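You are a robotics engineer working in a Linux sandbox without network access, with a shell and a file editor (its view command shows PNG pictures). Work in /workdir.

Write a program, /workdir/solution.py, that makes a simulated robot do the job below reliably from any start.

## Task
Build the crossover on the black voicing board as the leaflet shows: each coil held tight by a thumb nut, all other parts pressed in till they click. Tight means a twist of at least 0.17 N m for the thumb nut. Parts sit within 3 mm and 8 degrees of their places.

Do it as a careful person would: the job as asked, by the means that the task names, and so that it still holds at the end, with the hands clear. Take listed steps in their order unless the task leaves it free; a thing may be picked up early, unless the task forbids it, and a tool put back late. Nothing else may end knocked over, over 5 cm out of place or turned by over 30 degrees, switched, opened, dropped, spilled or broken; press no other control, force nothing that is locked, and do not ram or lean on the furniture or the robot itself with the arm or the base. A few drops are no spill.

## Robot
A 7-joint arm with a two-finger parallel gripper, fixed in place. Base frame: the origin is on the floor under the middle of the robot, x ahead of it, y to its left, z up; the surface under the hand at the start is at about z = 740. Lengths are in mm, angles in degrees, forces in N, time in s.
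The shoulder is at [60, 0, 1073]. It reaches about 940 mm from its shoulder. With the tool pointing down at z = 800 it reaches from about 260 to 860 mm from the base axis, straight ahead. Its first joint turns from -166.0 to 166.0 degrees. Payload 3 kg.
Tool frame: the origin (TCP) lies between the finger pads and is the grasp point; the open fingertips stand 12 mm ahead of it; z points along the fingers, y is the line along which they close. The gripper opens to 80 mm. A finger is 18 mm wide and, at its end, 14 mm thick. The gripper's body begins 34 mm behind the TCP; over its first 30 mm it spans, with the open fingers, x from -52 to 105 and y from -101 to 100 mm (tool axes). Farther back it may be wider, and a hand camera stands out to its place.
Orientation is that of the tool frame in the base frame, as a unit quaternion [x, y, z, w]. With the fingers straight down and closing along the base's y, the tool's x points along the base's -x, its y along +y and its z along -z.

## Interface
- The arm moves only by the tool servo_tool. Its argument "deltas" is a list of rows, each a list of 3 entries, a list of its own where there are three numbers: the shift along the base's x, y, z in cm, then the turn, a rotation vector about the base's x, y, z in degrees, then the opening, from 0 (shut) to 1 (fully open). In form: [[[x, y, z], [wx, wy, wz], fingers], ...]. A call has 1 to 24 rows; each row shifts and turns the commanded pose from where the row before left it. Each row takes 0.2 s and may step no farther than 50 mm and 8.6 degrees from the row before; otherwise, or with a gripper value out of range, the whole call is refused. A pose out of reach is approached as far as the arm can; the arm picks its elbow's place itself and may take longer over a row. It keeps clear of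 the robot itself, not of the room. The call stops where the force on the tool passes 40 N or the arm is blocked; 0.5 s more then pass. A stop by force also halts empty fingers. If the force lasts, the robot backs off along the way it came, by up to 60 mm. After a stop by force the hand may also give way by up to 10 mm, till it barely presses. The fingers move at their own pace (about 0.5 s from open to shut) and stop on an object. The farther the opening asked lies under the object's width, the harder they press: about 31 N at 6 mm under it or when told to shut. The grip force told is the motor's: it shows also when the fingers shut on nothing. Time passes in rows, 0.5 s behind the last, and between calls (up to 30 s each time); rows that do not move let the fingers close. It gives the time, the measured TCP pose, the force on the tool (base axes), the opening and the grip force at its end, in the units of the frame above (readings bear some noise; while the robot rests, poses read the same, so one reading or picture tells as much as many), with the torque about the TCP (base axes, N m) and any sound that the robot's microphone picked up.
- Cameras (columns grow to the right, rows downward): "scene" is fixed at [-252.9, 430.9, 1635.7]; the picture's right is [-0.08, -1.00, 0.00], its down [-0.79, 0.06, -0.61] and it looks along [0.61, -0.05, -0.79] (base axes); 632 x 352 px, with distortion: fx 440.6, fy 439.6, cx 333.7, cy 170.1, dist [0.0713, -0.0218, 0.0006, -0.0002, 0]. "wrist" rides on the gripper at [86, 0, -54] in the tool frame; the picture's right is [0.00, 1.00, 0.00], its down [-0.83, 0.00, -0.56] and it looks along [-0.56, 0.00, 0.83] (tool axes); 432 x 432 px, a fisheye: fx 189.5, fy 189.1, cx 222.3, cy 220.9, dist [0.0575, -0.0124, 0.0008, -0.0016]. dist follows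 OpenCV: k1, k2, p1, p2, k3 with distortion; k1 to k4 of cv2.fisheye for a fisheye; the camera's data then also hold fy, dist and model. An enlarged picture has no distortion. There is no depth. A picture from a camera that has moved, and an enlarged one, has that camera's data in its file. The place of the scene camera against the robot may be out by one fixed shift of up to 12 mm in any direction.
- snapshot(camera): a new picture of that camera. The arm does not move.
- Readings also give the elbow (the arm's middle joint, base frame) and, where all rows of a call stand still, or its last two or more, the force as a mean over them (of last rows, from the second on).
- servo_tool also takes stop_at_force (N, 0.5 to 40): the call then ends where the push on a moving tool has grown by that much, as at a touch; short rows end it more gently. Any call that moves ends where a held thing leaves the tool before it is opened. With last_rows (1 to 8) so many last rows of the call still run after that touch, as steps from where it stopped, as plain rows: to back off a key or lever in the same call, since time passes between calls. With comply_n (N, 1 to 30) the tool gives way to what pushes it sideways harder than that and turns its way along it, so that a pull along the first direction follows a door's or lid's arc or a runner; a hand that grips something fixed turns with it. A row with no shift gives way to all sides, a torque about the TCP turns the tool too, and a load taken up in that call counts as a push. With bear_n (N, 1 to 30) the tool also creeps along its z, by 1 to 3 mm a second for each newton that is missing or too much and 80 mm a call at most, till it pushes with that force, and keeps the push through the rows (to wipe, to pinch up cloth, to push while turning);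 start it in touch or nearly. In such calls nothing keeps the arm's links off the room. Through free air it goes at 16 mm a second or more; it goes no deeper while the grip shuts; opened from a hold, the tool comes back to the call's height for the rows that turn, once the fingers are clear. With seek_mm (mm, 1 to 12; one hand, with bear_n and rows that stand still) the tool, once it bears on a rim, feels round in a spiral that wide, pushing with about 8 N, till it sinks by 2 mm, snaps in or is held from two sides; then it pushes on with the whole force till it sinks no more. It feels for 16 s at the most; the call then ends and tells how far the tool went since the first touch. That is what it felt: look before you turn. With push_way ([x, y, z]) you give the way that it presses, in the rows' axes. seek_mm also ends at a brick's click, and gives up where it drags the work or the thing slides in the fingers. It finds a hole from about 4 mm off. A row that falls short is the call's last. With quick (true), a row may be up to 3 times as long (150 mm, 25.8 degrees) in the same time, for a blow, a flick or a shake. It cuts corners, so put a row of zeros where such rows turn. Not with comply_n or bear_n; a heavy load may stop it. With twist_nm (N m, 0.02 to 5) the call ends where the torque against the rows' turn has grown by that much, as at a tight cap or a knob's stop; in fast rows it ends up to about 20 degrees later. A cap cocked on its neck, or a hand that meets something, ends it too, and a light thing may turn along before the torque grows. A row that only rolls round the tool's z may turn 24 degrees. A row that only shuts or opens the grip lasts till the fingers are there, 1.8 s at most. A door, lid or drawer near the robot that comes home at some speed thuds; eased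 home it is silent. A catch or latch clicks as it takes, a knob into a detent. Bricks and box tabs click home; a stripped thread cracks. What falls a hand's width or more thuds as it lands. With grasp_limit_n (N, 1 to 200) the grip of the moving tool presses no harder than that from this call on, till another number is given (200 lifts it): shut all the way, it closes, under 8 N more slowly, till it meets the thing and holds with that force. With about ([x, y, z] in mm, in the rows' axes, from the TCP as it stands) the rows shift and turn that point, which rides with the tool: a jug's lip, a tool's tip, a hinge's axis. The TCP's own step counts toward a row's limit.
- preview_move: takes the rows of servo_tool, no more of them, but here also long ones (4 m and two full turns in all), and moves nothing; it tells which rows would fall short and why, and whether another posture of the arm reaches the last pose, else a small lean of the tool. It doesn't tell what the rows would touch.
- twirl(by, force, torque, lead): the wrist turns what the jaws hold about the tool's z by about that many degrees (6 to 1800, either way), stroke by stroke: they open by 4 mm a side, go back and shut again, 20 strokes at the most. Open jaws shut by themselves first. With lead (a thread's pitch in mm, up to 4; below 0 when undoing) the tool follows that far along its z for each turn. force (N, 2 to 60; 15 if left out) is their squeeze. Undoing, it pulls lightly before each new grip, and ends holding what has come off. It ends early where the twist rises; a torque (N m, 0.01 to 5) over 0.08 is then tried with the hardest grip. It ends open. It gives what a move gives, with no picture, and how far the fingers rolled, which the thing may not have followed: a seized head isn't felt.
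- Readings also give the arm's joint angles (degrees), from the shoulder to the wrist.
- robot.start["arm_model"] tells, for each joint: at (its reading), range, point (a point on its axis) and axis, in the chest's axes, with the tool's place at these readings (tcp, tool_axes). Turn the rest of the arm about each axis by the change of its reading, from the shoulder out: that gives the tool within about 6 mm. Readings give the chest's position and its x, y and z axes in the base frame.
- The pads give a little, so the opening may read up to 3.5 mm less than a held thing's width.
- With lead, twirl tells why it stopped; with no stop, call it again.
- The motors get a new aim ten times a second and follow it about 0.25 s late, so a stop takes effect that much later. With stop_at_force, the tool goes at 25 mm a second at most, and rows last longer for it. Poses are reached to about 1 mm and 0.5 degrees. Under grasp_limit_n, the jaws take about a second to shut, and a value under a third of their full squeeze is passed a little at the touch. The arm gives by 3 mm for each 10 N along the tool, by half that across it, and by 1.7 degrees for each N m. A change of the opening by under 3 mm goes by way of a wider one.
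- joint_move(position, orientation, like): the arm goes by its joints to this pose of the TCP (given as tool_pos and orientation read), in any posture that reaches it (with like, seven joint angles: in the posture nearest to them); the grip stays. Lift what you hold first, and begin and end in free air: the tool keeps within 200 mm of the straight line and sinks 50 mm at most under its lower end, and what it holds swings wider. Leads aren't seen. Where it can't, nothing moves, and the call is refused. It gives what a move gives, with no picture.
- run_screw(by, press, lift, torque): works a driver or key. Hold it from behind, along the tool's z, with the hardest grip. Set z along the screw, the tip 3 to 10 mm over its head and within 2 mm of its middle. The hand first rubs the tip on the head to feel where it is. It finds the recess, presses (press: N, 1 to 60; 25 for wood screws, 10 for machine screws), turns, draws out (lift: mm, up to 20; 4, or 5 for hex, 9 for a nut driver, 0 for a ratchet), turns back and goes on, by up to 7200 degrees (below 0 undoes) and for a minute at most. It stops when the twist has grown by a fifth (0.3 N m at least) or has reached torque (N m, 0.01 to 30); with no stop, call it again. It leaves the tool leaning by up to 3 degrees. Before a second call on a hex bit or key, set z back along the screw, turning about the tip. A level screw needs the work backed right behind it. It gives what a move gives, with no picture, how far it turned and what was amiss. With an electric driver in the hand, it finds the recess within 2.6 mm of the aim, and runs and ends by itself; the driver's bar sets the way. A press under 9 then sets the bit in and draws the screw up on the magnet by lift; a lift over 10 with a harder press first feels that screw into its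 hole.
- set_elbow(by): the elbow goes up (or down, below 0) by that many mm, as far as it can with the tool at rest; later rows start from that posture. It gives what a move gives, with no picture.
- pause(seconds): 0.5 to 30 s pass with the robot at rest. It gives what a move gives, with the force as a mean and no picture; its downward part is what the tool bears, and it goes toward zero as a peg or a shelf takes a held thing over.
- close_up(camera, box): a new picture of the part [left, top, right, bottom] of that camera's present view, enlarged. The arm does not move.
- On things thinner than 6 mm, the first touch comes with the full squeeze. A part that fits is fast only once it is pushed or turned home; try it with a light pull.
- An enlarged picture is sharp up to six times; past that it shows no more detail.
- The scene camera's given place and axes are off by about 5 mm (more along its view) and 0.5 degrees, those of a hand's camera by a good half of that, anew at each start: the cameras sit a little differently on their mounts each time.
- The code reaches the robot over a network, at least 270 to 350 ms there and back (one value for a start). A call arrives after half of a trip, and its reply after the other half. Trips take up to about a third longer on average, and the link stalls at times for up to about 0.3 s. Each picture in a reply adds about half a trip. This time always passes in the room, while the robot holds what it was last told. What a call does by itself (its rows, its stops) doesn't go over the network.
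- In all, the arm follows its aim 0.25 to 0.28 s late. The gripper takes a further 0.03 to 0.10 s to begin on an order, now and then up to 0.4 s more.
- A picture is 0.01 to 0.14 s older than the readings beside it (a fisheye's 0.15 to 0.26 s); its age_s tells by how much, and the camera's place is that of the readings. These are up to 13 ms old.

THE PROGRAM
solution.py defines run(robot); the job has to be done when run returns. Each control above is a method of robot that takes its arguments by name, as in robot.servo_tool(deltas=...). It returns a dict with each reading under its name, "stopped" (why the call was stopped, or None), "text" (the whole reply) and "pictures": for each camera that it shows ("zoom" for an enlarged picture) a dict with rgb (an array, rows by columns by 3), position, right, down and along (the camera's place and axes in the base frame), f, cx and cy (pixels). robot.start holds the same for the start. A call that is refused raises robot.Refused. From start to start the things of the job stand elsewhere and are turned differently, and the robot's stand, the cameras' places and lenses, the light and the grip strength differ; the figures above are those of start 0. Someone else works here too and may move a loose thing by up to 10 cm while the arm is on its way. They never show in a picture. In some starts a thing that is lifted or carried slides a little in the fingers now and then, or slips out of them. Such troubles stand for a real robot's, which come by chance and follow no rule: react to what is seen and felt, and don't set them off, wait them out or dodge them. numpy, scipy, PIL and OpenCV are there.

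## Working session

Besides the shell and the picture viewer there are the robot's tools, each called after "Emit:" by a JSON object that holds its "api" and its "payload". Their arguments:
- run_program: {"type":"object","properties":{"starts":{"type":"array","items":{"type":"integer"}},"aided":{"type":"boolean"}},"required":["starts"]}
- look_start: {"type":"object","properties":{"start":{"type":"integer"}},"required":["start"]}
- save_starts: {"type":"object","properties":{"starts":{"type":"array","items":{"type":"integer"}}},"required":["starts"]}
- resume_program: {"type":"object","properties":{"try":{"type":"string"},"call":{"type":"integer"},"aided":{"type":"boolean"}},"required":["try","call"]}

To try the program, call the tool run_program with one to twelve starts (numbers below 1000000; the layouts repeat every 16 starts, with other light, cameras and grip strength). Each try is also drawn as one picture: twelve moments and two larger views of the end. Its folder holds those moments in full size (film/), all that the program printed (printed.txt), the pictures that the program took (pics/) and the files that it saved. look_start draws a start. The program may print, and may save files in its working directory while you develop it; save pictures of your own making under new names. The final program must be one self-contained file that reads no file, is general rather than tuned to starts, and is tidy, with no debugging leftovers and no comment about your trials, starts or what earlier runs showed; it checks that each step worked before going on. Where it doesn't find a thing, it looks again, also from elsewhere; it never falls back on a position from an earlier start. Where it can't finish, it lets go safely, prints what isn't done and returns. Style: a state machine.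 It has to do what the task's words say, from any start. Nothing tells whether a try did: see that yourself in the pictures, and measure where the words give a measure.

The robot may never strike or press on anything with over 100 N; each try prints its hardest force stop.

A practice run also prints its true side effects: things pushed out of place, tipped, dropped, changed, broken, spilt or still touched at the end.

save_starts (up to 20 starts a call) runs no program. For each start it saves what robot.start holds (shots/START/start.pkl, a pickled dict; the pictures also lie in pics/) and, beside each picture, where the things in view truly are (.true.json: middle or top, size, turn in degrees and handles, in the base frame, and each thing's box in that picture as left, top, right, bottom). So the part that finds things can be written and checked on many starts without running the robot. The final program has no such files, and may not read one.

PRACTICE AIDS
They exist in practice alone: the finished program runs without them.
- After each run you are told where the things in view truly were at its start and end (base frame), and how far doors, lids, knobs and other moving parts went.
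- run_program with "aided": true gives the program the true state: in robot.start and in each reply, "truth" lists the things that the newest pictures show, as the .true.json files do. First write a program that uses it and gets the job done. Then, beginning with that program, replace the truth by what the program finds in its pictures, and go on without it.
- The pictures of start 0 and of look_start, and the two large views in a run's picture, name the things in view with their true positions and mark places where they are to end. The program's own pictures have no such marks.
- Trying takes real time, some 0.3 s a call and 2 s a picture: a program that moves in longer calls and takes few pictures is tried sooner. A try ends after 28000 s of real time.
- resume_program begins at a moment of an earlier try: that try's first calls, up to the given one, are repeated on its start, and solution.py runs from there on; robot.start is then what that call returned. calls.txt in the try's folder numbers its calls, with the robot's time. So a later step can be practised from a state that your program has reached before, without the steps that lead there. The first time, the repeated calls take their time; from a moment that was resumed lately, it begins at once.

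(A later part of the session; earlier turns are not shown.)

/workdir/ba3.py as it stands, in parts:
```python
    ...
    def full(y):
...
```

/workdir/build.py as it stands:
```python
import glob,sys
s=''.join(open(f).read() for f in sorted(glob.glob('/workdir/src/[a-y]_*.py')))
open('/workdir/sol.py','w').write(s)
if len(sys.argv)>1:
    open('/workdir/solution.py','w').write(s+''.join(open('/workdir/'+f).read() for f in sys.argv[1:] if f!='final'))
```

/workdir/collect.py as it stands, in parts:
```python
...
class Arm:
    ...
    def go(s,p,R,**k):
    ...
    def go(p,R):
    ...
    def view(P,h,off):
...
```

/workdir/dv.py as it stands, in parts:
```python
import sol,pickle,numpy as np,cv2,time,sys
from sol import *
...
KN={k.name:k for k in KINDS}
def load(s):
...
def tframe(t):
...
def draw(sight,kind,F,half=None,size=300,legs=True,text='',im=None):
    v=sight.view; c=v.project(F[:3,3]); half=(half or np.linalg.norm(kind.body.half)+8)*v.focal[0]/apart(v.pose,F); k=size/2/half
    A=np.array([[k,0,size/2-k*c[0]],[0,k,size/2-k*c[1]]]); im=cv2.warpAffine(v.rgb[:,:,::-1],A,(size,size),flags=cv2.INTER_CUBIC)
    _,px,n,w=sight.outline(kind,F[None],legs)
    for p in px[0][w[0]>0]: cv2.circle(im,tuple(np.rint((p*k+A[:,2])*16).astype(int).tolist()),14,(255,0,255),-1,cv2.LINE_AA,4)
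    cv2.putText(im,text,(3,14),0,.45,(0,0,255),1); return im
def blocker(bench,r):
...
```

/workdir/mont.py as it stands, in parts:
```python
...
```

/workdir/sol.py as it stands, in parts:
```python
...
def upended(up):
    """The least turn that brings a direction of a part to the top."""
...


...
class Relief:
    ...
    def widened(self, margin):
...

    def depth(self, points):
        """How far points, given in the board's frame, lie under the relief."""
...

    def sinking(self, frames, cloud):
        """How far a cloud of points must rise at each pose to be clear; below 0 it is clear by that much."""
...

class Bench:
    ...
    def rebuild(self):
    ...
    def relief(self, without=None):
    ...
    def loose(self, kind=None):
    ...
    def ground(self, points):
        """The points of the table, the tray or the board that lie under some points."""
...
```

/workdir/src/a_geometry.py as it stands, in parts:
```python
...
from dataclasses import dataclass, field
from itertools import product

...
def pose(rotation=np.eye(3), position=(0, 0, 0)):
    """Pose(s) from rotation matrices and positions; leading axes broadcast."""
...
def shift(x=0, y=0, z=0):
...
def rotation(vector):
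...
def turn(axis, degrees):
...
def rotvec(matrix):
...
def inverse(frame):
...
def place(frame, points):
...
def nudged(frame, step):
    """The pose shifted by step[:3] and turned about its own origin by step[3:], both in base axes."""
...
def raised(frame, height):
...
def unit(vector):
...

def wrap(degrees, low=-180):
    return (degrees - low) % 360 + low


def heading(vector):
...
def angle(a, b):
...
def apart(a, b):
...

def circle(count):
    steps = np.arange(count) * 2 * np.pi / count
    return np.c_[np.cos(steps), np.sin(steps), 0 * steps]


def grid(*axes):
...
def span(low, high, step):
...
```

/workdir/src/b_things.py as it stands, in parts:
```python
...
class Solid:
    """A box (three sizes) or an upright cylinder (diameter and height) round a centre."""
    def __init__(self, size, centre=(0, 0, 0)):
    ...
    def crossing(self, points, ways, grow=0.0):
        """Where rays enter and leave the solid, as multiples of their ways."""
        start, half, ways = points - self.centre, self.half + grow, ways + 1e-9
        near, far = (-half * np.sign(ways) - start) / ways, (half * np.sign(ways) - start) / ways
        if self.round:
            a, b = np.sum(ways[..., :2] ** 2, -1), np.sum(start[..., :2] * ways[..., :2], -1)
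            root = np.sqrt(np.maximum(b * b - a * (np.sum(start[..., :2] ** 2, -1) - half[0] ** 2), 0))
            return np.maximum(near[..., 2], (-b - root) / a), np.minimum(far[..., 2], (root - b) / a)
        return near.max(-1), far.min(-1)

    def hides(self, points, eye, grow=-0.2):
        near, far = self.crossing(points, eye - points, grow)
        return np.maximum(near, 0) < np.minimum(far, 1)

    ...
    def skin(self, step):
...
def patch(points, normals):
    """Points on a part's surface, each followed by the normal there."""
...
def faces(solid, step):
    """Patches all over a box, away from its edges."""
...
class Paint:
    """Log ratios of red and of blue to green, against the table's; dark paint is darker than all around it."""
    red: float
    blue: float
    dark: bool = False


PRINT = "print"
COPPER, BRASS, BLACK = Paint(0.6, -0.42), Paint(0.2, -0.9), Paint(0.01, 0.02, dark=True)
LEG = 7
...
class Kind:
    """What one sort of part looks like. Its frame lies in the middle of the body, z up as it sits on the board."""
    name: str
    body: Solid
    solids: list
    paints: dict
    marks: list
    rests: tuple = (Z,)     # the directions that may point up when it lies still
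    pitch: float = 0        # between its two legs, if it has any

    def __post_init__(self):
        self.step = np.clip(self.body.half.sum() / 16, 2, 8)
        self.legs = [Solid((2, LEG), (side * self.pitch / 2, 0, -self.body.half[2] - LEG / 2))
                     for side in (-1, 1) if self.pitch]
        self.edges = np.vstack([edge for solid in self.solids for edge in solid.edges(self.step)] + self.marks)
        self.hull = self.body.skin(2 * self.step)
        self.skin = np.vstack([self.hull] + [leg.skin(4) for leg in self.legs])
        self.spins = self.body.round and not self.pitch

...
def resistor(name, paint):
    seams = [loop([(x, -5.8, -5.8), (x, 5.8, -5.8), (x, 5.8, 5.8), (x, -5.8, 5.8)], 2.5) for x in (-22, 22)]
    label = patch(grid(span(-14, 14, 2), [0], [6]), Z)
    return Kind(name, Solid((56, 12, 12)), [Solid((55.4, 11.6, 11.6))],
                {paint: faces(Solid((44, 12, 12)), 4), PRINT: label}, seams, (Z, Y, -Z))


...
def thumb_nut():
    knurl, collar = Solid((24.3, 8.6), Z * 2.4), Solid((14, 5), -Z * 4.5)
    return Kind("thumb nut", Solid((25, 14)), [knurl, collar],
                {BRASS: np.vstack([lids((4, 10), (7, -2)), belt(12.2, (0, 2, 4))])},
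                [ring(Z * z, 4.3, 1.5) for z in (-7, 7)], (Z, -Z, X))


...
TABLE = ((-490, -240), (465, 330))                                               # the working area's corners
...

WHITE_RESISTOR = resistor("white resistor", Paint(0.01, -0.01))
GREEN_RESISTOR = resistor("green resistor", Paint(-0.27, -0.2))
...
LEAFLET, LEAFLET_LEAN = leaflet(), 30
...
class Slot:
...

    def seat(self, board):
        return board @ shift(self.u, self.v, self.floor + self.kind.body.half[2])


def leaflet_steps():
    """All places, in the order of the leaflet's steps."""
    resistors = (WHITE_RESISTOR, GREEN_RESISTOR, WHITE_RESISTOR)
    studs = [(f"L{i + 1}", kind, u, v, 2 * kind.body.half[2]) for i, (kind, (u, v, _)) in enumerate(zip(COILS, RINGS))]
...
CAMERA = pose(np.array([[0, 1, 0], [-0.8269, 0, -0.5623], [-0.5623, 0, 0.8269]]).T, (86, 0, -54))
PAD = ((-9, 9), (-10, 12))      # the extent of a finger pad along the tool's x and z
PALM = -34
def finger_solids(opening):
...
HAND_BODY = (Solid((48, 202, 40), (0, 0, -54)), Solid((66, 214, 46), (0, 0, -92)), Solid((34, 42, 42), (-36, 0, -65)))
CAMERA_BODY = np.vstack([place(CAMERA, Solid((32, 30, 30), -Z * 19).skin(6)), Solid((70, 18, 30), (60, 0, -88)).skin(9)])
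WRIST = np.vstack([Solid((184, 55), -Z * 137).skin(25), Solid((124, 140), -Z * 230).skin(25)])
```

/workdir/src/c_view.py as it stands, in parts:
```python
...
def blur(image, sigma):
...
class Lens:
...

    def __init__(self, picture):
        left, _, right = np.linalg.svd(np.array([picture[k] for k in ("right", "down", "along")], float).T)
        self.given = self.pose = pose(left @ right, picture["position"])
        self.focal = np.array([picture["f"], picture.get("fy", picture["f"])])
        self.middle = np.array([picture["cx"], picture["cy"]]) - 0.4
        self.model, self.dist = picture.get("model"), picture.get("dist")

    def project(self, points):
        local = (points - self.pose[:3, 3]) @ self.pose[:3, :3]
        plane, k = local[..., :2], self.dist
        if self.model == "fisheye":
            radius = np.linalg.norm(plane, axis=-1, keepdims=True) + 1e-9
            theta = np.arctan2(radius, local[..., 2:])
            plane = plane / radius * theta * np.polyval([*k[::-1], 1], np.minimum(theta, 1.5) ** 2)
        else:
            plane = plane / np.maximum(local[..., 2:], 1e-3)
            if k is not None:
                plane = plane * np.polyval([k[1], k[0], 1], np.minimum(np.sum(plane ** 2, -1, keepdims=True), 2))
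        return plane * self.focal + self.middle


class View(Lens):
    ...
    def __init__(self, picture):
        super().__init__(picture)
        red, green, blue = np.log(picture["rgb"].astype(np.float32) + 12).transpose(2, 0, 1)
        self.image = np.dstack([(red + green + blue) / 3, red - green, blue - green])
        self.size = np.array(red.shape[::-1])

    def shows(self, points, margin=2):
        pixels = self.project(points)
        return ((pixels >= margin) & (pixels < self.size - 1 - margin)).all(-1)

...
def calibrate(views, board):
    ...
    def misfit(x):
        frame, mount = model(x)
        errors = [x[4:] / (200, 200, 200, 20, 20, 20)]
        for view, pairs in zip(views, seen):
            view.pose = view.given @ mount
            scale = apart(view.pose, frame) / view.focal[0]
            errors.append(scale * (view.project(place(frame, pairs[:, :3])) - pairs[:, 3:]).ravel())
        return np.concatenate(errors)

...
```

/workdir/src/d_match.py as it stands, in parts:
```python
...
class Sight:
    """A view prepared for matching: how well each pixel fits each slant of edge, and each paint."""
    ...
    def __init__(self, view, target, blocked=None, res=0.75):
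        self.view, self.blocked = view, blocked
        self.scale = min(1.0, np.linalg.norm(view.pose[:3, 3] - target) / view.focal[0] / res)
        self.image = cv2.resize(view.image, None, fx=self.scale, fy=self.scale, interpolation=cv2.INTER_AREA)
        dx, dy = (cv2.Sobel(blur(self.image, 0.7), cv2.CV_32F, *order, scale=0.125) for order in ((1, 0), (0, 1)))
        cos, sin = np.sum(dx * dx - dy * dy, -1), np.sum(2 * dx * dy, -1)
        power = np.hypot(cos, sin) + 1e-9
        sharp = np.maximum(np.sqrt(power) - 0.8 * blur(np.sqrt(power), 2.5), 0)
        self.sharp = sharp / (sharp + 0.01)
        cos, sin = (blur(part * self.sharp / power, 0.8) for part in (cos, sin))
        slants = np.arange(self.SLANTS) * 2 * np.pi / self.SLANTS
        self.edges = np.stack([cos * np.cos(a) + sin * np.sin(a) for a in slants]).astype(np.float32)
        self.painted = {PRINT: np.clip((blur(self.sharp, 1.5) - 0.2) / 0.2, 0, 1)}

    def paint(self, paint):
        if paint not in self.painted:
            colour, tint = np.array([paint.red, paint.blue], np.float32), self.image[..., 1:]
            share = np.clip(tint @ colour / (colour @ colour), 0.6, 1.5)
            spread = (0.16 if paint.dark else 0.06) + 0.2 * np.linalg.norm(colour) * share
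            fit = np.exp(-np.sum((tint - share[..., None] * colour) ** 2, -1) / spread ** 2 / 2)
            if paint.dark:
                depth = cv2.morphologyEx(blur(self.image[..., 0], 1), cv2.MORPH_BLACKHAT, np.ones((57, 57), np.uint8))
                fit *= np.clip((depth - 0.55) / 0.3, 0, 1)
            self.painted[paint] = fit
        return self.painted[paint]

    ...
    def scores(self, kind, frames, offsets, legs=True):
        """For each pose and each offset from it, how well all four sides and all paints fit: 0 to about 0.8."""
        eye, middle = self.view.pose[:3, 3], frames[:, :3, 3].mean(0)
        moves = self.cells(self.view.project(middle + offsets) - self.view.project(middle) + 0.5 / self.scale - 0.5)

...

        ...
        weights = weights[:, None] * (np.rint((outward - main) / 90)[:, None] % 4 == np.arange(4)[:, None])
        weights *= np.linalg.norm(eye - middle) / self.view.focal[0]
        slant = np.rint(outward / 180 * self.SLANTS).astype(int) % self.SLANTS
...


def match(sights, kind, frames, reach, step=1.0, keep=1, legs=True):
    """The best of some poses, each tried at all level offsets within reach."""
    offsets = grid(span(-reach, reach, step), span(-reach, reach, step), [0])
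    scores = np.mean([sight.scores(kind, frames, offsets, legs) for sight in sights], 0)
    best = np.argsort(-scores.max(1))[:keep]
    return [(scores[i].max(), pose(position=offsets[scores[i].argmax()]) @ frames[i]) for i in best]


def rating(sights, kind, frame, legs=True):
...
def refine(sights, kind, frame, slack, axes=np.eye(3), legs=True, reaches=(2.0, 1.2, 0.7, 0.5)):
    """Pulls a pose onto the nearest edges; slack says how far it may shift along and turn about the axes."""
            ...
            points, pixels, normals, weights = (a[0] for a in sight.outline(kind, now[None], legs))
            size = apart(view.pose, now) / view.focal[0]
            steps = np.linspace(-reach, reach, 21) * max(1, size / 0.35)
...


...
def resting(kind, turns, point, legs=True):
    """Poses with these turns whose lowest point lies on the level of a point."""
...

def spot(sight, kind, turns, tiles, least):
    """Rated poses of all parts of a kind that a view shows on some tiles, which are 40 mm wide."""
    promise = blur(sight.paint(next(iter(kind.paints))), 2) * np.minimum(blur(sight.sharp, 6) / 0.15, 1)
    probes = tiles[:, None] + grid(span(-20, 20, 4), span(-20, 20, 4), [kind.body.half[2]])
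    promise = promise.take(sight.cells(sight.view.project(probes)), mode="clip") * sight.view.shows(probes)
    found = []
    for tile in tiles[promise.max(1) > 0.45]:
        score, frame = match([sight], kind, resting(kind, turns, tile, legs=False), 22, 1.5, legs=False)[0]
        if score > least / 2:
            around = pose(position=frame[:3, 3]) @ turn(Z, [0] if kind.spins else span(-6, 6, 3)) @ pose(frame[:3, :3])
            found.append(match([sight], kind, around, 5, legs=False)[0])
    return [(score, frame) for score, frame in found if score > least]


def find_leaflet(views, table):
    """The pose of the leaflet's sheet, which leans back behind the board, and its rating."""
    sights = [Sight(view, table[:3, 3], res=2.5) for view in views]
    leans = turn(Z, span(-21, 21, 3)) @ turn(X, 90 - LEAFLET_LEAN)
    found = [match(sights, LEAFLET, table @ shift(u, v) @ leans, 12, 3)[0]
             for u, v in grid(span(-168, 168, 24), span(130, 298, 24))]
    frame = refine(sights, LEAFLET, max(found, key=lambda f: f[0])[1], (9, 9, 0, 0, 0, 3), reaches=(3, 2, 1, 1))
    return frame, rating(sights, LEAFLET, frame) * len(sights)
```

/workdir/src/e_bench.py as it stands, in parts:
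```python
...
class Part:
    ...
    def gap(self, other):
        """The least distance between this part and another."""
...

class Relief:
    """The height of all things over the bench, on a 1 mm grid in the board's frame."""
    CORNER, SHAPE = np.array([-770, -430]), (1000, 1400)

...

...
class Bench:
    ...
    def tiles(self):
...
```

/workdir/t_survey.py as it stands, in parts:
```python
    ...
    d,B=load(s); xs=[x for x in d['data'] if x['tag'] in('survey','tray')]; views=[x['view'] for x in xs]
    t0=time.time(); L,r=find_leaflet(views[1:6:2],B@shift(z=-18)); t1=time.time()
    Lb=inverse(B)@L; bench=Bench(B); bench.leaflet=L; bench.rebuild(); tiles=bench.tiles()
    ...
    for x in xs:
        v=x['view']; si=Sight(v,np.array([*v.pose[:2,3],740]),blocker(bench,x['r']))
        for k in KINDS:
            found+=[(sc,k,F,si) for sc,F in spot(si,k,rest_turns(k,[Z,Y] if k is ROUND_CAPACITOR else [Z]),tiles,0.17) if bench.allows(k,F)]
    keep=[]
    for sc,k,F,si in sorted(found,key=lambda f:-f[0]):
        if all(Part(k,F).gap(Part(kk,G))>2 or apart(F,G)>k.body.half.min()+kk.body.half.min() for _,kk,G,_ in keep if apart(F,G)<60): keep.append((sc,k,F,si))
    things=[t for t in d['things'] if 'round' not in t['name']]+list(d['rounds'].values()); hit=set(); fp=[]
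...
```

View /workdir/tmp/a.png

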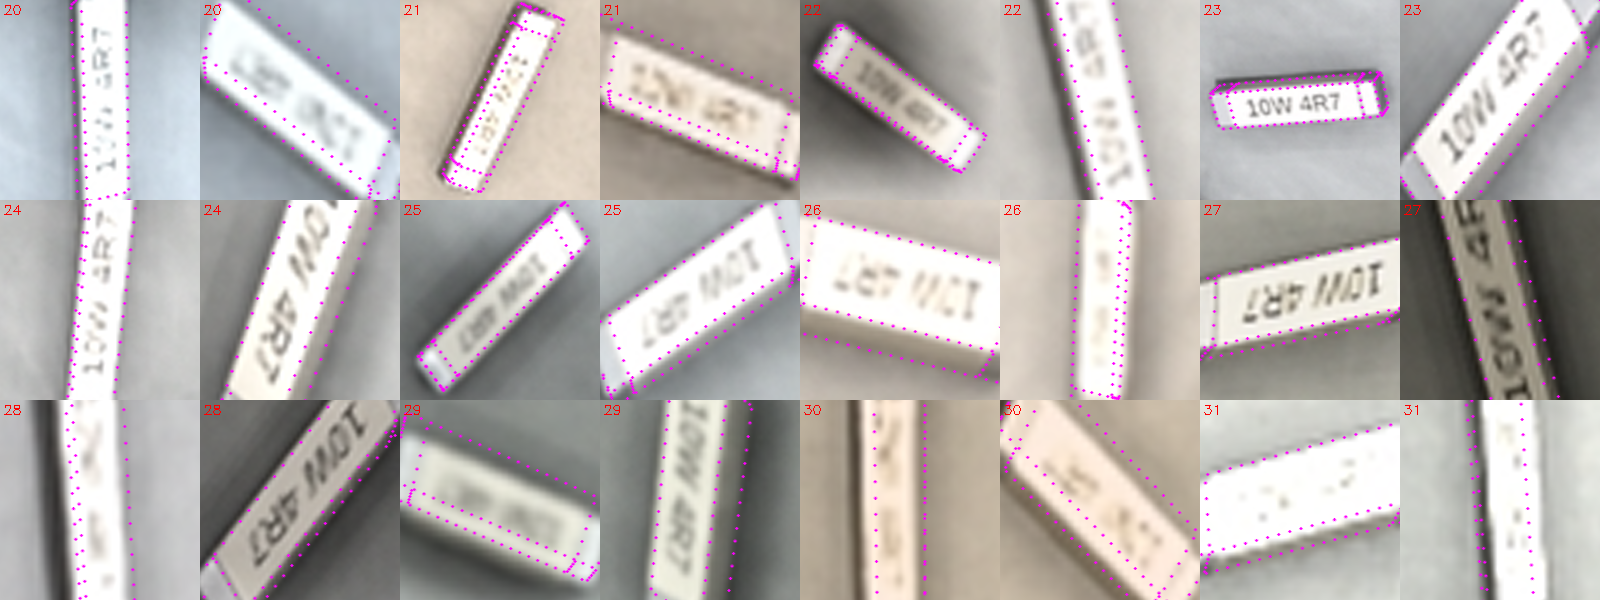

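```bash
cd /workdir; python3 - <<'E'
s=open('src/b_things.py').read()
s=s.replace('''        return near.max(-1), far.min(-1)
''','''        return reduce(np.maximum, near.T).T, reduce(np.minimum, far.T).T
''')
s=s.replace('''    """Log ratios of red and of blue to green, against the table's; dark paint is darker than all around it."""
    red: float
    blue: float
    dark: bool = False


PRINT = "print"
COPPER, BRASS, BLACK = Paint(0.6, -0.42), Paint(0.2, -0.9), Paint(0.01, 0.02, dark=True)''','''    """Log ratios of red and of blue to green, against the table's, and whether it stands out dark or pale."""
    red: float
    blue: float
    dark: bool = False
    pale: bool = False


COPPER, BRASS, BLACK = Paint(0.6, -0.42), Paint(0.2, -0.9), Paint(0.01, 0.02, dark=True)''')
s=s.replace('''    label = patch(grid(span(-14, 14, 2), [0], [6]), Z)
    return Kind(name, Solid((56, 12, 12)), [Solid((55.4, 11.6, 11.6))],
                {paint: faces(Solid((44, 12, 12)), 4), PRINT: label}, seams, (Z, Y, -Z))''','''    return Kind(name, Solid((56, 12, 12)), [Solid((55.4, 11.6, 11.6))], {paint: faces(Solid((44, 12, 12)), 4)}, seams)''')
s=s.replace('Paint(0.01, -0.01))','Paint(0.01, -0.01, pale=True))')
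s=s.replace('''    def hides(self, points, eye, grow=-0.2):''','''    def holds(self, points, grow=0.0):
        off = abs(points - self.centre)
        if self.round:
            off[..., 0], off[..., 1] = np.hypot(off[..., 0], off[..., 1]), 0
        return (off < self.half + grow).all(-1)

    def hides(self, points, eye, grow=-0.2):''')
open('src/b_things.py','w').write(s)
s=open('src/a_geometry.py').read()
s=s.replace('from itertools import product','from functools import reduce\nfrom itertools import product')
s=s.replace('''def wrap(''','''def dot(a, b):
    return np.sum(a * b, -1, keepdims=True)


def wrap(''')
s=s.replace('''def circle(''','''def turned_by(a, b):
    """The angle between the orientations of two poses."""
    return np.degrees(np.arccos(np.clip((np.sum(a[..., :3, :3] * b[..., :3, :3], (-1, -2)) - 1) / 2, -1, 1)))


def about_origin(frame, turns):
    """A pose turned in base axes about its own origin."""
    return pose(turns[..., :3, :3] @ frame[:3, :3], frame[:3, 3])


def circle(''')
open('src/a_geometry.py','w').write(s)
s=open('src/c_view.py').read()
s=s.replace('''    def project(self, points):''','''    def grain(self, point):
        """The width of a pixel at a point."""
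        return max((point - self.pose[:3, 3]) @ self.pose[:3, 2], 50) / self.focal[0]

    def project(self, points):''')
s=s.replace('''    def __init__(self, picture):
        super().__init__(picture)''','''    def __init__(self, picture, mount=np.eye(4), cast=0):
        super().__init__(picture)
        self.pose = self.given @ mount''')
s=s.replace("self.image = np.dstack([(red + green + blue) / 3, red - green, blue - green])","self.image = np.dstack([(red + green + blue) / 3, red - green, blue - green]) - np.float32(cast)")
s=s.replace("scale = apart(view.pose, frame) / view.focal[0]\n            errors.append(scale * (view","errors.append(view.grain(frame[:3, 3]) * (view")
s=s.replace('''        return ((pixels >= margin) & (pixels < self.size - 1 - margin)).all(-1)''','''        inside = (pixels >= margin) & (pixels < self.size - 1 - margin)
        return inside[..., 0] & inside[..., 1]''')
open('src/c_view.py','w').write(s)
s=open('src/d_match.py').read()
s=s.replace("self.scale = min(1.0, np.linalg.norm(view.pose[:3, 3] - target) / view.focal[0] / res)","self.scale = min(1.0, view.grain(target) / res)\n        self.res = view.grain(target) / self.scale")
s=s.replace("        self.painted = {PRINT: np.clip((blur(self.sharp, 1.5) - 0.2) / 0.2, 0, 1)}\n",'''        self.painted = {}

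    def standing_out(self, operation, width):
        kernel = np.ones((int(width / self.res) | 1,) * 2, np.uint8)
        return cv2.morphologyEx(blur(self.image[..., 0], 1), operation, kernel)
''')
s=s.replace('''                depth = cv2.morphologyEx(blur(self.image[..., 0], 1), cv2.MORPH_BLACKHAT, np.ones((57, 57), np.uint8))
                fit *= np.clip((depth - 0.55) / 0.3, 0, 1)
''','''                fit *= np.clip((self.standing_out(cv2.MORPH_BLACKHAT, 43) - 0.55) / 0.3, 0, 1)
            if paint.pale:
                fit *= np.clip((self.standing_out(cv2.MORPH_TOPHAT, 24) - 0.05) / 0.08, 0, 1)
''')
s=s.replace("weights *= np.linalg.norm(eye - middle) / self.view.focal[0]","weights *= self.view.grain(middle)")
s=s.replace("size = apart(view.pose, now) / view.focal[0]","size = view.grain(now[:3, 3])")
s=s.replace('''def match(sights, kind, frames, reach, step=1.0, keep=1, legs=True):
    """The best of some poses, each tried at all level offsets within reach."""
    offsets = grid(span(-reach, reach, step), span(-reach, reach, step), [0])
    scores = np.mean([sight.scores(kind, frames, offsets, legs) for sight in sights], 0)
    best = np.argsort(-scores.max(1))[:keep]
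    return [(scores[i].max(), pose(position=offsets[scores[i].argmax()]) @ frames[i]) for i in best]
''','''def spread(step, *reaches):
    """Offsets on a grid that reaches so far along each axis."""
    return grid(*(span(-reach, reach, step) for reach in reaches))


def match(sights, kind, frames, offsets, legs=True):
    """The rating and the pose of the best of some poses, each tried at all offsets."""
    scores = np.mean([sight.scores(kind, frames, offsets, legs) for sight in sights], 0)
    best, offset = np.unravel_index(scores.argmax(), scores.shape)
    return scores.max(), pose(position=offsets[offset]) @ frames[best]
''')
i=s.index('def spot(')
s=s[:i]+'''def spot(sight, kind, turns, tiles, least):
    """Rated poses of all parts of a kind that a view shows on some tiles, which are 40 mm wide."""
    probes = tiles[:, None] + spread(4, 20, 20, 0) + Z * kind.body.half[2]
    cells, shown = sight.cells(sight.view.project(probes)), sight.view.shows(probes)
    promising = np.ones(len(tiles), bool)
    for paint in kind.paints:
        reach = np.ones((int(kind.body.half[0] * 2.6 / sight.res) if paint is COPPER else 1,) * 2, np.uint8)
        promise = cv2.dilate(blur(sight.paint(paint), 1 if paint is COPPER else 2), reach)
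        promising &= (promise.take(cells, mode="clip") * shown).max(1) > 0.45
    found = []
    for tile in tiles[promising]:
        score, frame = match([sight], kind, resting(kind, turns, tile, legs=False), spread(1.5, 22, 22, 0), legs=False)
        if score > least / 2:
            around = about_origin(frame, turn(Z, span(-6, 6, 3)))
            found.append(match([sight], kind, around, spread(1, 5, 5, 0), legs=False))
    return [(score, frame) for score, frame in found if score > least]


def find_leaflet(views, table):
    """The pose of the leaflet's sheet, which leans back behind the board, and its rating."""
    sights = [Sight(view, table[:3, 3], res=2.5) for view in views]
    leans = turn(Z, span(-21, 21, 3)) @ turn(X, 90 - LEAFLET_LEAN)
    found = [match(sights, LEAFLET, table @ shift(u, v) @ leans, spread(3, 12, 12, 0))
             for u, v in grid(span(-168, 168, 24), span(130, 298, 24))]
    frame = refine(sights, LEAFLET, max(found, key=lambda f: f[0])[1], (9, 9, 0, 0, 0, 3), reaches=(3, 2, 1, 1))
    return frame, rating(sights, LEAFLET, frame) * len(sights)
'''
open('src/d_match.py','w').write(s)
s=open('src/e_bench.py').read()
s=s.replace('''

class Relief:''','''
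    def overlaps(self, other):
        """Whether the two would fill much of the same room."""
        return any(b.kind.body.holds(place(inverse(b.frame) @ a.frame, a.kind.hull * 0.7)).mean() > 0.1
                   for a, b in ((self, other), (other, self)) if apart(a.frame, b.frame) < 60)


class Relief:''',1)
open('src/e_bench.py','w').write(s)
s=open('t_survey.py').read()
s=s.replace("t0=time.time(); L,r=find_leaflet(views[1:6:2],B@shift(z=-18))","t0=time.time(); L,r=pickle.load(open(f'tmp/leaf{s}.pkl','rb')) if os.path.exists(f'tmp/leaf{s}.pkl') else find_leaflet(views[1:6:2],B@shift(z=-18)); pickle.dump((L,r),open(f'tmp/leaf{s}.pkl','wb'))").replace("ims=[];","import os\nims=[];")
s=s.replace("si=Sight(v,np.array([*v.pose[:2,3],740]),blocker(bench,x['r']))","ok=v.shows(tiles)&~blocker(bench,x['r'])(tiles[:,None]+spread(20,20,20,0),v.pose[:3,3]).any(1); tl=tiles[ok]; si=Sight(v,tl.mean(0))").replace("else [Z]),tiles,0.17)","else [Z]),tl,0.15)")
s=s.replace("if all(Part(k,F).gap(Part(kk,G))>2 or apart(F,G)>k.body.half.min()+kk.body.half.min() for _,kk,G,_ in keep if apart(F,G)<60)","if not any(Part(k,F).overlaps(Part(kk,G)) for _,kk,G,_ in keep)")
open('t_survey.py','w').write(s)
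s=open('dv.py').read()
s=s.replace("*v.focal[0]/apart(v.pose,F)","/v.grain(F[:3,3])").replace("import sol,","import os; os.environ['OPENBLAS_NUM_THREADS']='1'\nimport sol,")
open('dv.py','w').write(s)
E
python3 build.py; timeout 550 python3 -u t_survey.py 20 21 22 23 24 25 26 27 28 29 30 31
```

```text
20 0.97 [-84.7  205.99] -0.2 4.2 11.2 miss [] fp 3
21 1.0 [ 72.2  199.25] 3.1 4.4 8.3 miss [] fp 3
22 0.96 [-97.39 191.84] 4.8 2.6 7.5 miss [] fp 3
23 1.0 [ -2.28 172.8 ] -2.0 2.6 7.3 miss ['thumb nut'] fp 4
24 0.99 [-20.31 156.9 ] 13.1 3.7 10.9 miss [] fp 4
25 0.92 [-77.62 221.71] 8.4 4.4 11.4 miss [] fp 4
26 0.89 [-82.01 212.74] -9.8 4.1 10.7 miss ['thumb nut'] fp 6
27 0.93 [-130.74  203.72] -5.5 4.5 13.4 miss ['grey coil'] fp 4
28 0.91 [-69.59 188.43] -0.5 4.5 13.3 miss [] fp 2
29 0.8 [-17.18 230.41] 2.3 4.6 12.3 miss ['grey coil'] fp 5
30 0.99 [ 54.78 211.71] -0.0 4.7 11.8 miss [] fp 2
31 0.99 [ 11.05 231.5 ] -4.7 4.5 10.1 miss [] fp 4
thumb nut          [0.51 0.56 0.7  0.71] 0.77 []
orange coil        [0.7  0.72 0.73 0.73] 0.75 [0.17]
red capacitor      [0.64 0.69 0.69 0.69] 0.71 []
blue capacitor     [0.68 0.68 0.68 0.69] 0.7 []
yellow capacitor   [0.59 0.59 0.62 0.62] 0.63 []
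terminal block     [0.42 0.44 0.45 0.46] 0.55 []
cream coil         [0.48 0.58 0.59 0.6 ] 0.62 [0.21 0.18 0.17 0.17]
grey coil          [0.38 0.39 0.4  0.42] 0.54 [0.19 0.18 0.17 0.16]
round capacitor    [0.3  0.36 0.48 0.51] 0.57 [0.72 0.71 0.67 0.65]
green resistor     [0.43 0.44 0.47 0.48] 0.55 []
white resistor     [0.2  0.3  0.32 0.34] 0.42 [0.22 0.21 0.18 0.18]
```

View /workdir/tmp/a.png

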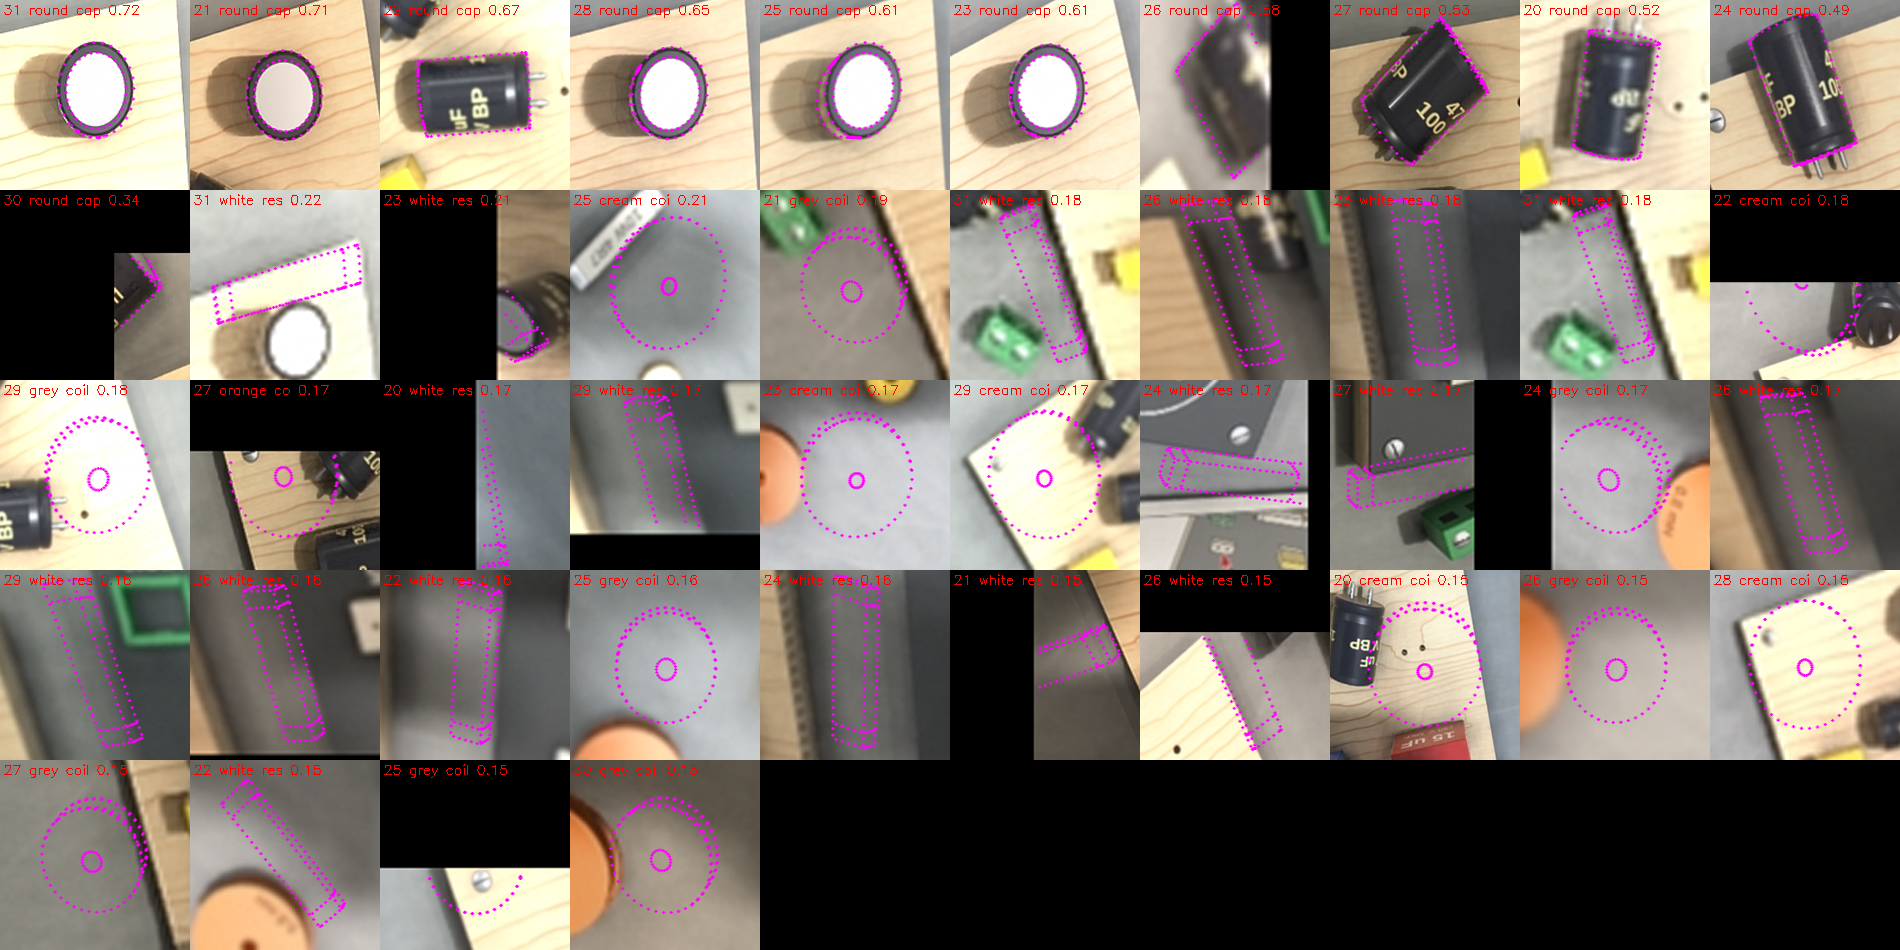

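```bash
cd /workdir; cat > src/f_arm.py <<'E'


# ---------------------------------------------------------------- the arm

SHOULDER = np.array([60, 0, 1073])
DOWN = turn(Y, 180)
WIDEST = 80
HAND = np.vstack([solid.skin(12) for solid in HAND_BODY] + [CAMERA_BODY, WRIST])


class Setback(Exception):
    """A step did not come out as it should have."""


def fingers(width, play):
    """Points round all that the fingers sweep as they close on a width from so much play on each side."""
    return np.vstack([Solid(2 * s.half + Y * (play - 1), s.centre).skin(4.5) for s in finger_solids(width + play + 1)])


def posture(tool):
    """Tool poses as radius, azimuth and height from the shoulder, then twist and lean against that azimuth."""
    x, y, z = np.moveaxis(tool[..., :3, 3] - SHOULDER, -1, 0)
    azimuth = np.degrees(np.arctan2(y, x))
    local = (turn(Z, -azimuth) @ tool)[..., :3, :3]
    lean = unit(np.cross(-Z, local[..., 2])) * angle(-Z, local[..., 2])[..., None]
    twist = wrap(heading((rotation(-lean) @ local)[..., 1]) - 90, -135)
    return np.stack([np.hypot(x, y), azimuth, z, twist, lean[..., 0], lean[..., 1]], -1)


def posed(postures):
    local = pose(rotation(postures[:, [4, 5, 5]] * (1, 1, 0)), postures[:, [0, 0, 2]] * (1, 0, 1))
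    return shift(*SHOULDER) @ turn(Z, postures[:, 1]) @ local @ turn(Z, postures[:, 3]) @ DOWN


def strain(tool):
    """How near the arm is to a limit at tool poses, with its elbow up: 0 at ease, over 1 out of reach."""
    x, z = tool[..., :3, 0], tool[..., :3, 2]
    flange = tool[..., :3, 3] - 207 * z - SHOULDER
    forearm = out = unit(flange * (1, 1, 0))
    for _ in range(2):
        side = unit(forearm + 0.6 * out - dot(forearm + 0.6 * out, z) * z)
        wrist = flange - 88 * side
        reach = np.linalg.norm(wrist, axis=-1, keepdims=True)
        dip = np.arccos(np.clip((47624 + reach ** 2) / (785.6 * reach), -1, 1)) + 0.21 - np.arcsin(wrist[..., 2:] / reach)
        forearm = out * np.cos(dip) - Z * np.sin(dip)
    bend = np.degrees(np.arctan2(dot(forearm, side), dot(forearm, z)))
    twist = wrap(np.degrees(np.arctan2(dot(np.cross(x, side), -z), dot(-x, side))), -135)
    limits = ((reach - 645) / 60, (282 - reach) / 60, (4 - bend) / 30, (twist - 150) / 50, (-60 - twist) / 50)
    return reduce(np.maximum, limits, 0)[..., 0]


def route(start, goal, relief, cloud, headroom=16):
    """Poses that lead up from a start, round the robot's base over all that is in the way, and down to a goal."""
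    ends, shares, options = posture(np.array([start, goal])), np.linspace(0, 1, 33), []
    for inward in (0, 70, 140, 220, -60):
        path = ends[0] + np.outer(shares, ends[1] - ends[0])
        path[:, 0] -= inward * np.sin(np.pi * shares)
        height = np.max(path[:, 2] + relief.sinking(posed(path), cloud)) + headroom
        path[:, 2] = np.linspace(*np.maximum(ends[:, 2], height), len(path))
        poses = posed(path[::4])
        options.append((path[:, 2].mean() + 0.15 * abs(inward) + 100 * np.maximum(strain(poses) - 0.8, 0).sum(), poses))
    poses = min(options, key=lambda option: option[0])[1]
    return [poses[0], *poses, poses[-1], goal]


def between(start, goal, step):
    """Evenly spaced poses after a start, up to a goal; a row of the arm each."""
    change = np.r_[goal[:3, 3] - start[:3, 3], rotvec(goal @ inverse(start))]
    count = int(max(apart(start, goal) / step, turned_by(start, goal) / 7.5)) + 1
    return list(nudged(start, np.outer(np.arange(1, count + 1) / count, change)))


class Arm:
    """The robot's controls; every move starts from the measured pose."""

    def __init__(self, robot):
        self.robot, self.reading, self.opening, self.heard = robot, robot.start, WIDEST, ""

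    @property
    def pose(self):
        return pose(Rotation.from_quat(self.reading["orientation"]).as_matrix(), self.reading["tool_pos"])

    @property
    def width(self):
        return self.reading["gripper_width"]

    def call(self, control, **arguments):
        """Returns why the call was stopped, if it was."""
        self.reading = getattr(self.robot, control)(**arguments)
        self.heard += str(self.reading.get("heard") or "")
        return self.reading["stopped"]

    def rows(self, poses):
        return [[((b[:3, 3] - a[:3, 3]) / 10).tolist(), rotvec(b @ inverse(a)).tolist(), self.opening / WIDEST]
                for a, b in zip([self.pose, *poses], poses)]

    def follow(self, corners, step=36, still=0, **options):
        """Goes straight from corner to corner; returns why it stopped early, if it did."""
        poses = [p for a, b in zip([self.pose, *corners], corners) for p in between(a, b, step)]
        rows = self.rows(poses + poses[-1:] * still)
        for first in range(0, len(rows), 24):
            if self.call("servo_tool", deltas=rows[first:first + 24], **options):
                return self.reading["stopped"]
        return None

    def reaches(self, corners):
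        """Whether the arm could pass through these poses."""
        try:
            return "would fall short" not in self.robot.preview_move(deltas=self.rows(corners))
        except self.robot.Refused:
            return False

    def settle(self, goal):
        """Takes up what a move has left to go."""
        for _ in range(4):
            if abs(self.pose[:3, 3] - goal[:3, 3]).max() < 0.5 and turned_by(self.pose, goal) < 0.6:
                return
            if self.follow([goal], step=4, still=1, stop_at_force=8):
                raise Setback("the hand met something")
        if apart(self.pose, goal) > 2.5 or turned_by(self.pose, goal) > 2.5:
            raise Setback("the hand did not get to its place")

    def grip(self, opening):
        self.opening = min(opening, WIDEST)
        self.call("servo_tool", deltas=self.rows([self.pose]))

    def bear(self, force, **options):
        """Presses straight down with a force."""
        return self.call("servo_tool", deltas=self.rows([self.pose] * 8), bear_n=force, push_way=[0, 0, -1], **options)
E
cat > src/g_plan.py <<'E'


# ---------------------------------------------------------------- planning a grip

@dataclass
class Way:
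    """A way to take a part to a goal: the tool's pose in the part's frame, and the width between the fingers."""
    grip: np.ndarray
    width: float
    goal: np.ndarray


def grips_across(kind, axis):
    """Tool poses that close along an axis of a part, the width there, and how poor a hold each one gives."""
    hold, ahead = kind.hold or kind.body, X if abs(axis[2]) > 0.5 else -Z
    across = pose(np.array([np.cross(axis, ahead), axis, ahead]).T)
    spins, offsets = turn(Y, np.arange(0, 360, 7.5)), grid(span(-12, 12, 4), [0], span(-14, 0, 2))
    local = (spins[:, None] @ pose(position=offsets)).reshape(-1, 4, 4)
    face = spread(1.5, 27, 0, 27)
    near, far = hold.crossing(place(across, face), axis)
    width = np.max(far - near)
    x, _, z = np.moveaxis(place(inverse(local), face[far - near > width - 0.15]), -1, 0)
    contact = np.mean((abs(x) < PAD[0] - 1) & (z > PAD[1] + 1) & (z < PAD[2] - 2), 1)
    contact /= contact.max()
    faults = 3 * (1 - contact) + np.tile(np.sum((offsets / (6, 1, 10)) ** 2, 1), len(spins))
    good = (contact > 0.3) & (place(inverse(across @ local), kind.skin)[..., 2].min(1) > PALM + 4)
    if kind.pitch and abs(axis[2]) > 0.5:
        across, width, faults = shift(z=-LEG / 2) @ across, width + LEG, faults + 8
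    return across @ local[good], np.full(good.sum(), round(width, 1)), faults[good]


def grips(kind, up):
    """All grips of a part that lies with a given direction up."""
    if not kind.body.round:
        sets = [grips_across(kind, side * axis) for axis in (X, Y, Z)[:2 if kind.pitch else 3] for side in (1, -1)]
    else:
        tools, widths, faults = grips_across(kind, unit(np.cross(up, Z)) if abs(up[2]) < 0.98 else X)
        sets = [(turn(Z, roll) @ tools, widths, faults) for roll in range(0, 360, 15)]
        sets += [grips_across(kind, Z), grips_across(kind, -Z)]
    return [np.concatenate(column) for column in zip(*sets)]


def effort(tools):
    """What it costs the arm to be at tool poses and to lift from them; endless where it cannot."""
    lean, slant = angle(tools[..., :3, 2], -Z), abs(tools[..., 2, 1])
    costs, usable = np.full(lean.shape, np.inf), (lean < 68) & (slant < 0.3)
    load = np.maximum(strain(tools[usable]), strain(raised(tools[usable], 70)))
    costs[usable] = np.where(load < 1, 2 * load ** 2, np.inf)
    return costs + (lean / 25) ** 2 + (slant / 0.15) ** 2


class Room:
    """Tells where the hand fits, with some play between the fingers and the part and some margin to the rest."""

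    def __init__(self, relief, play, margin):
        self.play, self.margin, self.near, self.far = play, margin, relief.widened(margin), relief.widened(3 * margin + 2)

    def fits(self, tools, widths):
        fit = np.zeros(len(tools), bool)
        for width in np.unique(widths):
            fit[widths == width] = self.near.sinking(tools[widths == width], fingers(width, self.play)) < -1.6
        fit[fit] = self.far.sinking(tools[fit], HAND) < -1.5 - self.margin
        return fit


class Planner:
    """Finds ways to move one part among all the others."""

    def __init__(self, bench, part):
        self.bench, self.part, self.relief = bench, part, bench.relief(without=part)
        self.roomy, self.tight = Room(self.relief, 5, 3), Room(self.relief, 2.5, 1)
        self.grips, self.widths, self.faults = grips(part.kind, part.frame[2, :3])

    def crowding(self, tools, widths):
        costs = np.where(self.tight.fits(tools, widths), 2.0, np.inf)
        tight = np.flatnonzero(costs == 2)
        costs[tight[self.roomy.fits(tools[tight], widths[tight])]] = 0
        return costs

    def opening(self, tool, width):
        """How far the fingers may open at a pose, or None if they do not fit there."""
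        rooms = [room for room in (self.roomy, self.tight) if room.fits(tool[None], np.array([width]))[0]]
        return width + 2 * rooms[0].play if rooms else None

    def ways(self, start, goals):
        """Yields ways from a pose to any of some goals, the better ones first, each turned unlike those before."""
        picks = self.faults + effort(start @ self.grips)
        tools, widths, picks = (column[np.isfinite(picks)] for column in (self.grips, self.widths, picks))
        totals, crowded, given = picks + effort(goals[:, None] @ tools), np.full(len(tools), np.nan), []
        order = np.argsort(totals, None)[:np.isfinite(totals).sum()]
        for batch in np.split(order, range(2000, len(order), 2000)):
            goal, grip = np.unravel_index(batch, totals.shape)
            fresh = np.unique(grip[np.isnan(crowded[grip])])
            crowded[fresh] = self.crowding(start @ tools[fresh], widths[fresh])
            goal, grip = goal[np.isfinite(crowded[grip])], grip[np.isfinite(crowded[grip])]
            ends = goals[goal] @ tools[grip]
            costs = totals[goal, grip] + crowded[grip] + self.crowding(ends, widths[grip])
            for i in np.argsort(costs)[:np.isfinite(costs).sum()]:
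                if all(turned_by(tools[grip[i]], a) + turned_by(ends[i], b) > 25 for a, b in given):
                    given.append((tools[grip[i]], ends[i]))
                    yield Way(tools[grip[i]], widths[grip[i]], goals[goal[i]])

    def free_spots(self):
        """A few places on the table or the tray with nothing near them, handy for the arm and near the part."""
        points = self.bench.ground(place(self.bench.board, grid(*(span(low + 60, high - 60, 10) for low, high in zip(*TABLE)), [0])))
        local = place(self.bench.back, points)
        rim = (local[:, None] + circle(12) * 40).reshape(-1, 3)
        level = (abs(self.relief.depth(rim)) < 1).reshape(len(local), -1).all(1) & (local[:, 2] < -1)
        costs = sum(self.relief.widened(margin).depth(local).clip(0, 20) * weight for margin, weight in ((48, 100), (70, 4)))
        costs = costs + abs(np.linalg.norm(points[:, :2] - SHOULDER[:2], axis=1) - 500) + 2000 * ~level
        costs = costs + 0.4 * np.linalg.norm(points - self.part.frame[:3, 3], axis=1)
        for _ in range(3):
            best = points[costs.argmin()]
            if costs.min() < 1000:
                yield best
            costs[np.linalg.norm(points - best, axis=1) < 90] = np.inf

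    def ways_aside(self, seats):
        """Yields ways to put the part down elsewhere; first those that leave it ready to go to a seat."""
        kind, now = self.part.kind, self.part.frame
        ups = [up for up in kind.rests if up[2] > -0.5 and not (kind.pitch and up[2] > 0.5)]
        if kind.body.round and abs(now[2, 2]) < 0.98:
            rolls = sorted(range(-90, 90, 15), key=abs)
            ups = [up for up in ups if up[2]] + [rotation(Z * roll) @ unit(now[2, :3] * (1, 1, 0)) for roll in rolls]
        elif not kind.body.round:
            ups += [-up for up in ups if not up[2]]
        fallback = []
        for up, point in product(ups, list(self.free_spots())):
            goals = resting(kind, turn(Z, np.arange(0, 360, 30)) @ upended(up), point)
            ways = list(islice(self.ways(now, goals), 2))
            fallback += ways
            if ways:
                ready = [goal for goal in goals if any(self.ways(goal, seats))]
                yield from islice(self.ways(now, np.reshape(ready, (-1, 4, 4))), 3)
        yield from fallback
E
python3 - <<'E'
s=open('/workdir/src/a_geometry.py').read()
s=s.replace('from itertools import product','from itertools import islice, product')
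open('/workdir/src/a_geometry.py','w').write(s)
s=open('/workdir/src/b_things.py').read()
s=s.replace("PAD = ((-9, 9), (-10, 12))      # the extent of a finger pad along the tool's x and z","PAD = (9, -10, 12)              # a finger pad's half width, and where it begins and ends along the tool's z")
s=s.replace("""    pitch: float = 0        # between its two legs, if it has any
""","""    pitch: float = 0        # between its two legs, if it has any
    hold: Solid = None      # what the fingers meet, if not the whole body
""")
s=s.replace("for z in (-7, 7)], (Z, -Z, X))","for z in (-7, 7)], (Z, -Z, X), hold=knurl)")
s=s.replace('''    def seat(self, board):
        return board @ shift(self.u, self.v, self.floor + self.kind.body.half[2])
''','''    def seat(self, board):
        return board @ shift(self.u, self.v, self.floor + self.kind.body.half[2])

    def seats(self, board):
        """The seat in all turns that are alike."""
        return self.seat(board) @ turn(Z, np.arange(0, 360, 30 if self.kind.spins else 180))
''')
open('/workdir/src/b_things.py','w').write(s)
E
python3 build.py; cat > t_plan.py <<'E'
from dv import *
for s in map(int,sys.argv[1:]):
    d,B=load(s); bench=Bench(B); bench.leaflet=pickle.load(open(f'tmp/leaf{s}.pkl','rb'))[0]; bench.rebuild()
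    for t in d['things']:
        if 'round' not in t['name']: bench.parts.append(Part(KN[t['name']],tframe(t)))
    out=[]
    for slot in leaflet_steps()[:15]:
        ps=bench.loose(slot.kind)
        if not ps: out.append(slot.name+' none'); continue
        p=ps[0]; t0=time.time(); P=Planner(bench,p); w=next(P.ways(p.frame,slot.seats(B)),None)
        if w is None: out.append(f'{slot.name} FAIL {time.time()-t0:.1f}')
        else:
            g=inverse(w.grip)[:3,3]; a,b=p.frame@w.grip,w.goal@w.grip
            out.append(f'{slot.name} w{w.width:.0f} l{angle(a[:3,2],-Z):.0f} o{g[0]:.0f},{g[2]:.0f} p{(P.opening(a,w.width)-w.width)/2:.0f}{(P.opening(b,w.width)-w.width)/2:.0f} {time.time()-t0:.1f}s')
        p.frame=slot.seat(B); p.slot=slot
    print(s,' | '.join(out))
    R=bench.relief(); print('  twirl',[round(float(R.sinking(raised(sl.seat(B),8)@turn(Z,np.arange(0,360,5))@DOWN,HAND).max()),1) for sl in leaflet_steps()[9:12]],
       [round(float(R.widened(12).sinking(raised(sl.seat(B),8)@turn(Z,np.arange(0,360,5))@DOWN,HAND).max()),1) for sl in leaflet_steps()[9:12]])
E
python3 t_plan.py 20 23 24 27
```

```text
20 R1 w12 l0 o-0,8 p55 0.7s | R2 w12 l15 o-0,10 p55 0.6s | R3 w12 l0 o-0,8 p55 0.6s | LOW w22 l0 o-0,12 p55 0.9s | IN w14 l0 o-0,12 p55 0.9s | HIGH w14 l0 o-0,12 p55 0.9s | L1 w56 l0 o-0,2 p55 1.7s | L2 w46 l0 o-0,4 p55 0.8s | L3 w36 l0 o-0,6 p55 0.7s | L1 w24 l0 o-0,8 p55 0.8s | L2 w24 l0 o-0,8 p55 0.9s | L3 w24 l8 o0,8 p55 0.8s | C1 w42 l0 o-0,2 p55 1.7s | C2 w16 l0 o-0,2 p55 1.3s | C3 w26 l0 o-0,4 p55 1.1s
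  twirl [-34.8, -30.8, -31.8] [-34.8, -30.8, -27.8]
23 R1 w12 l0 o-0,8 p55 0.6s | R2 w12 l0 o-0,8 p55 0.6s | R3 w12 l0 o-0,8 p55 0.6s | LOW w22 l0 o-0,12 p55 0.9s | IN w22 l0 o-0,12 p55 0.8s | HIGH w14 l0 o-0,12 p55 0.8s | L1 w56 l23 o0,4 p55 1.2s | L2 w46 l0 o-0,4 p55 0.9s | L3 w36 l0 o-0,6 p55 0.7s | L1 w24 l0 o-0,8 p55 0.8s | L2 w24 l0 o-0,8 p55 0.8s | L3 w24 l0 o-0,8 p55 0.8s | C1 w42 l0 o-0,2 p55 1.8s | C2 w16 l0 o-0,2 p55 1.4s | C3 w26 l0 o-0,4 p55 0.9s
  twirl [-34.8, -30.8, -31.8] [-34.8, -30.8, -27.8]
24 R1 w12 l0 o-0,8 p55 0.6s | R2 w12 l0 o-0,8 p55 0.5s | R3 w12 l0 o-0,8 p55 0.6s | LOW w22 l0 o-0,12 p55 0.7s | IN w14 l0 o-0,12 p55 0.9s | HIGH w14 l0 o-0,12 p55 0.9s | L1 w56 l45 o-4,12 p55 0.8s | L2 w46 l0 o-0,4 p55 0.8s | L3 w36 l0 o-0,6 p55 0.8s | L1 w24 l0 o-0,8 p55 0.6s | L2 w24 l0 o-0,8 p55 0.8s | L3 w24 l0 o-0,8 p55 0.7s | C1 w42 l0 o-0,2 p55 1.8s | C2 w16 l0 o-0,2 p55 1.2s | C3 w26 l0 o-0,4 p55 1.0s
  twirl [-34.8, -30.8, -31.8] [-17.0, -30.8, -27.8]
27 R1 w12 l0 o-0,8 p55 0.5s | R2 w12 l0 o-0,8 p55 0.6s | R3 w12 l0 o-0,8 p55 0.6s | LOW w22 l8 o0,12 p55 0.5s | IN w22 l8 o0,12 p55 0.6s | HIGH w14 l0 o-0,12 p55 0.6s | L1 w56 l15 o-0,4 p55 1.4s | L2 w46 l23 o-0,6 p55 0.8s | L3 w36 l0 o-0,6 p55 0.8s | L1 w24 l0 o-0,8 p55 0.7s | L2 w24 l0 o-0,8 p55 0.8s | L3 w24 l0 o-0,8 p55 0.8s | C1 w42 l0 o-0,2 p55 2.0s | C2 w16 l0 o-0,2 p55 1.5s | C3 w26 l0 o-0,4 p55 1.2s
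  twirl [-34.8, -30.8, -31.8] [-34.8, -30.8, -27.8]
```

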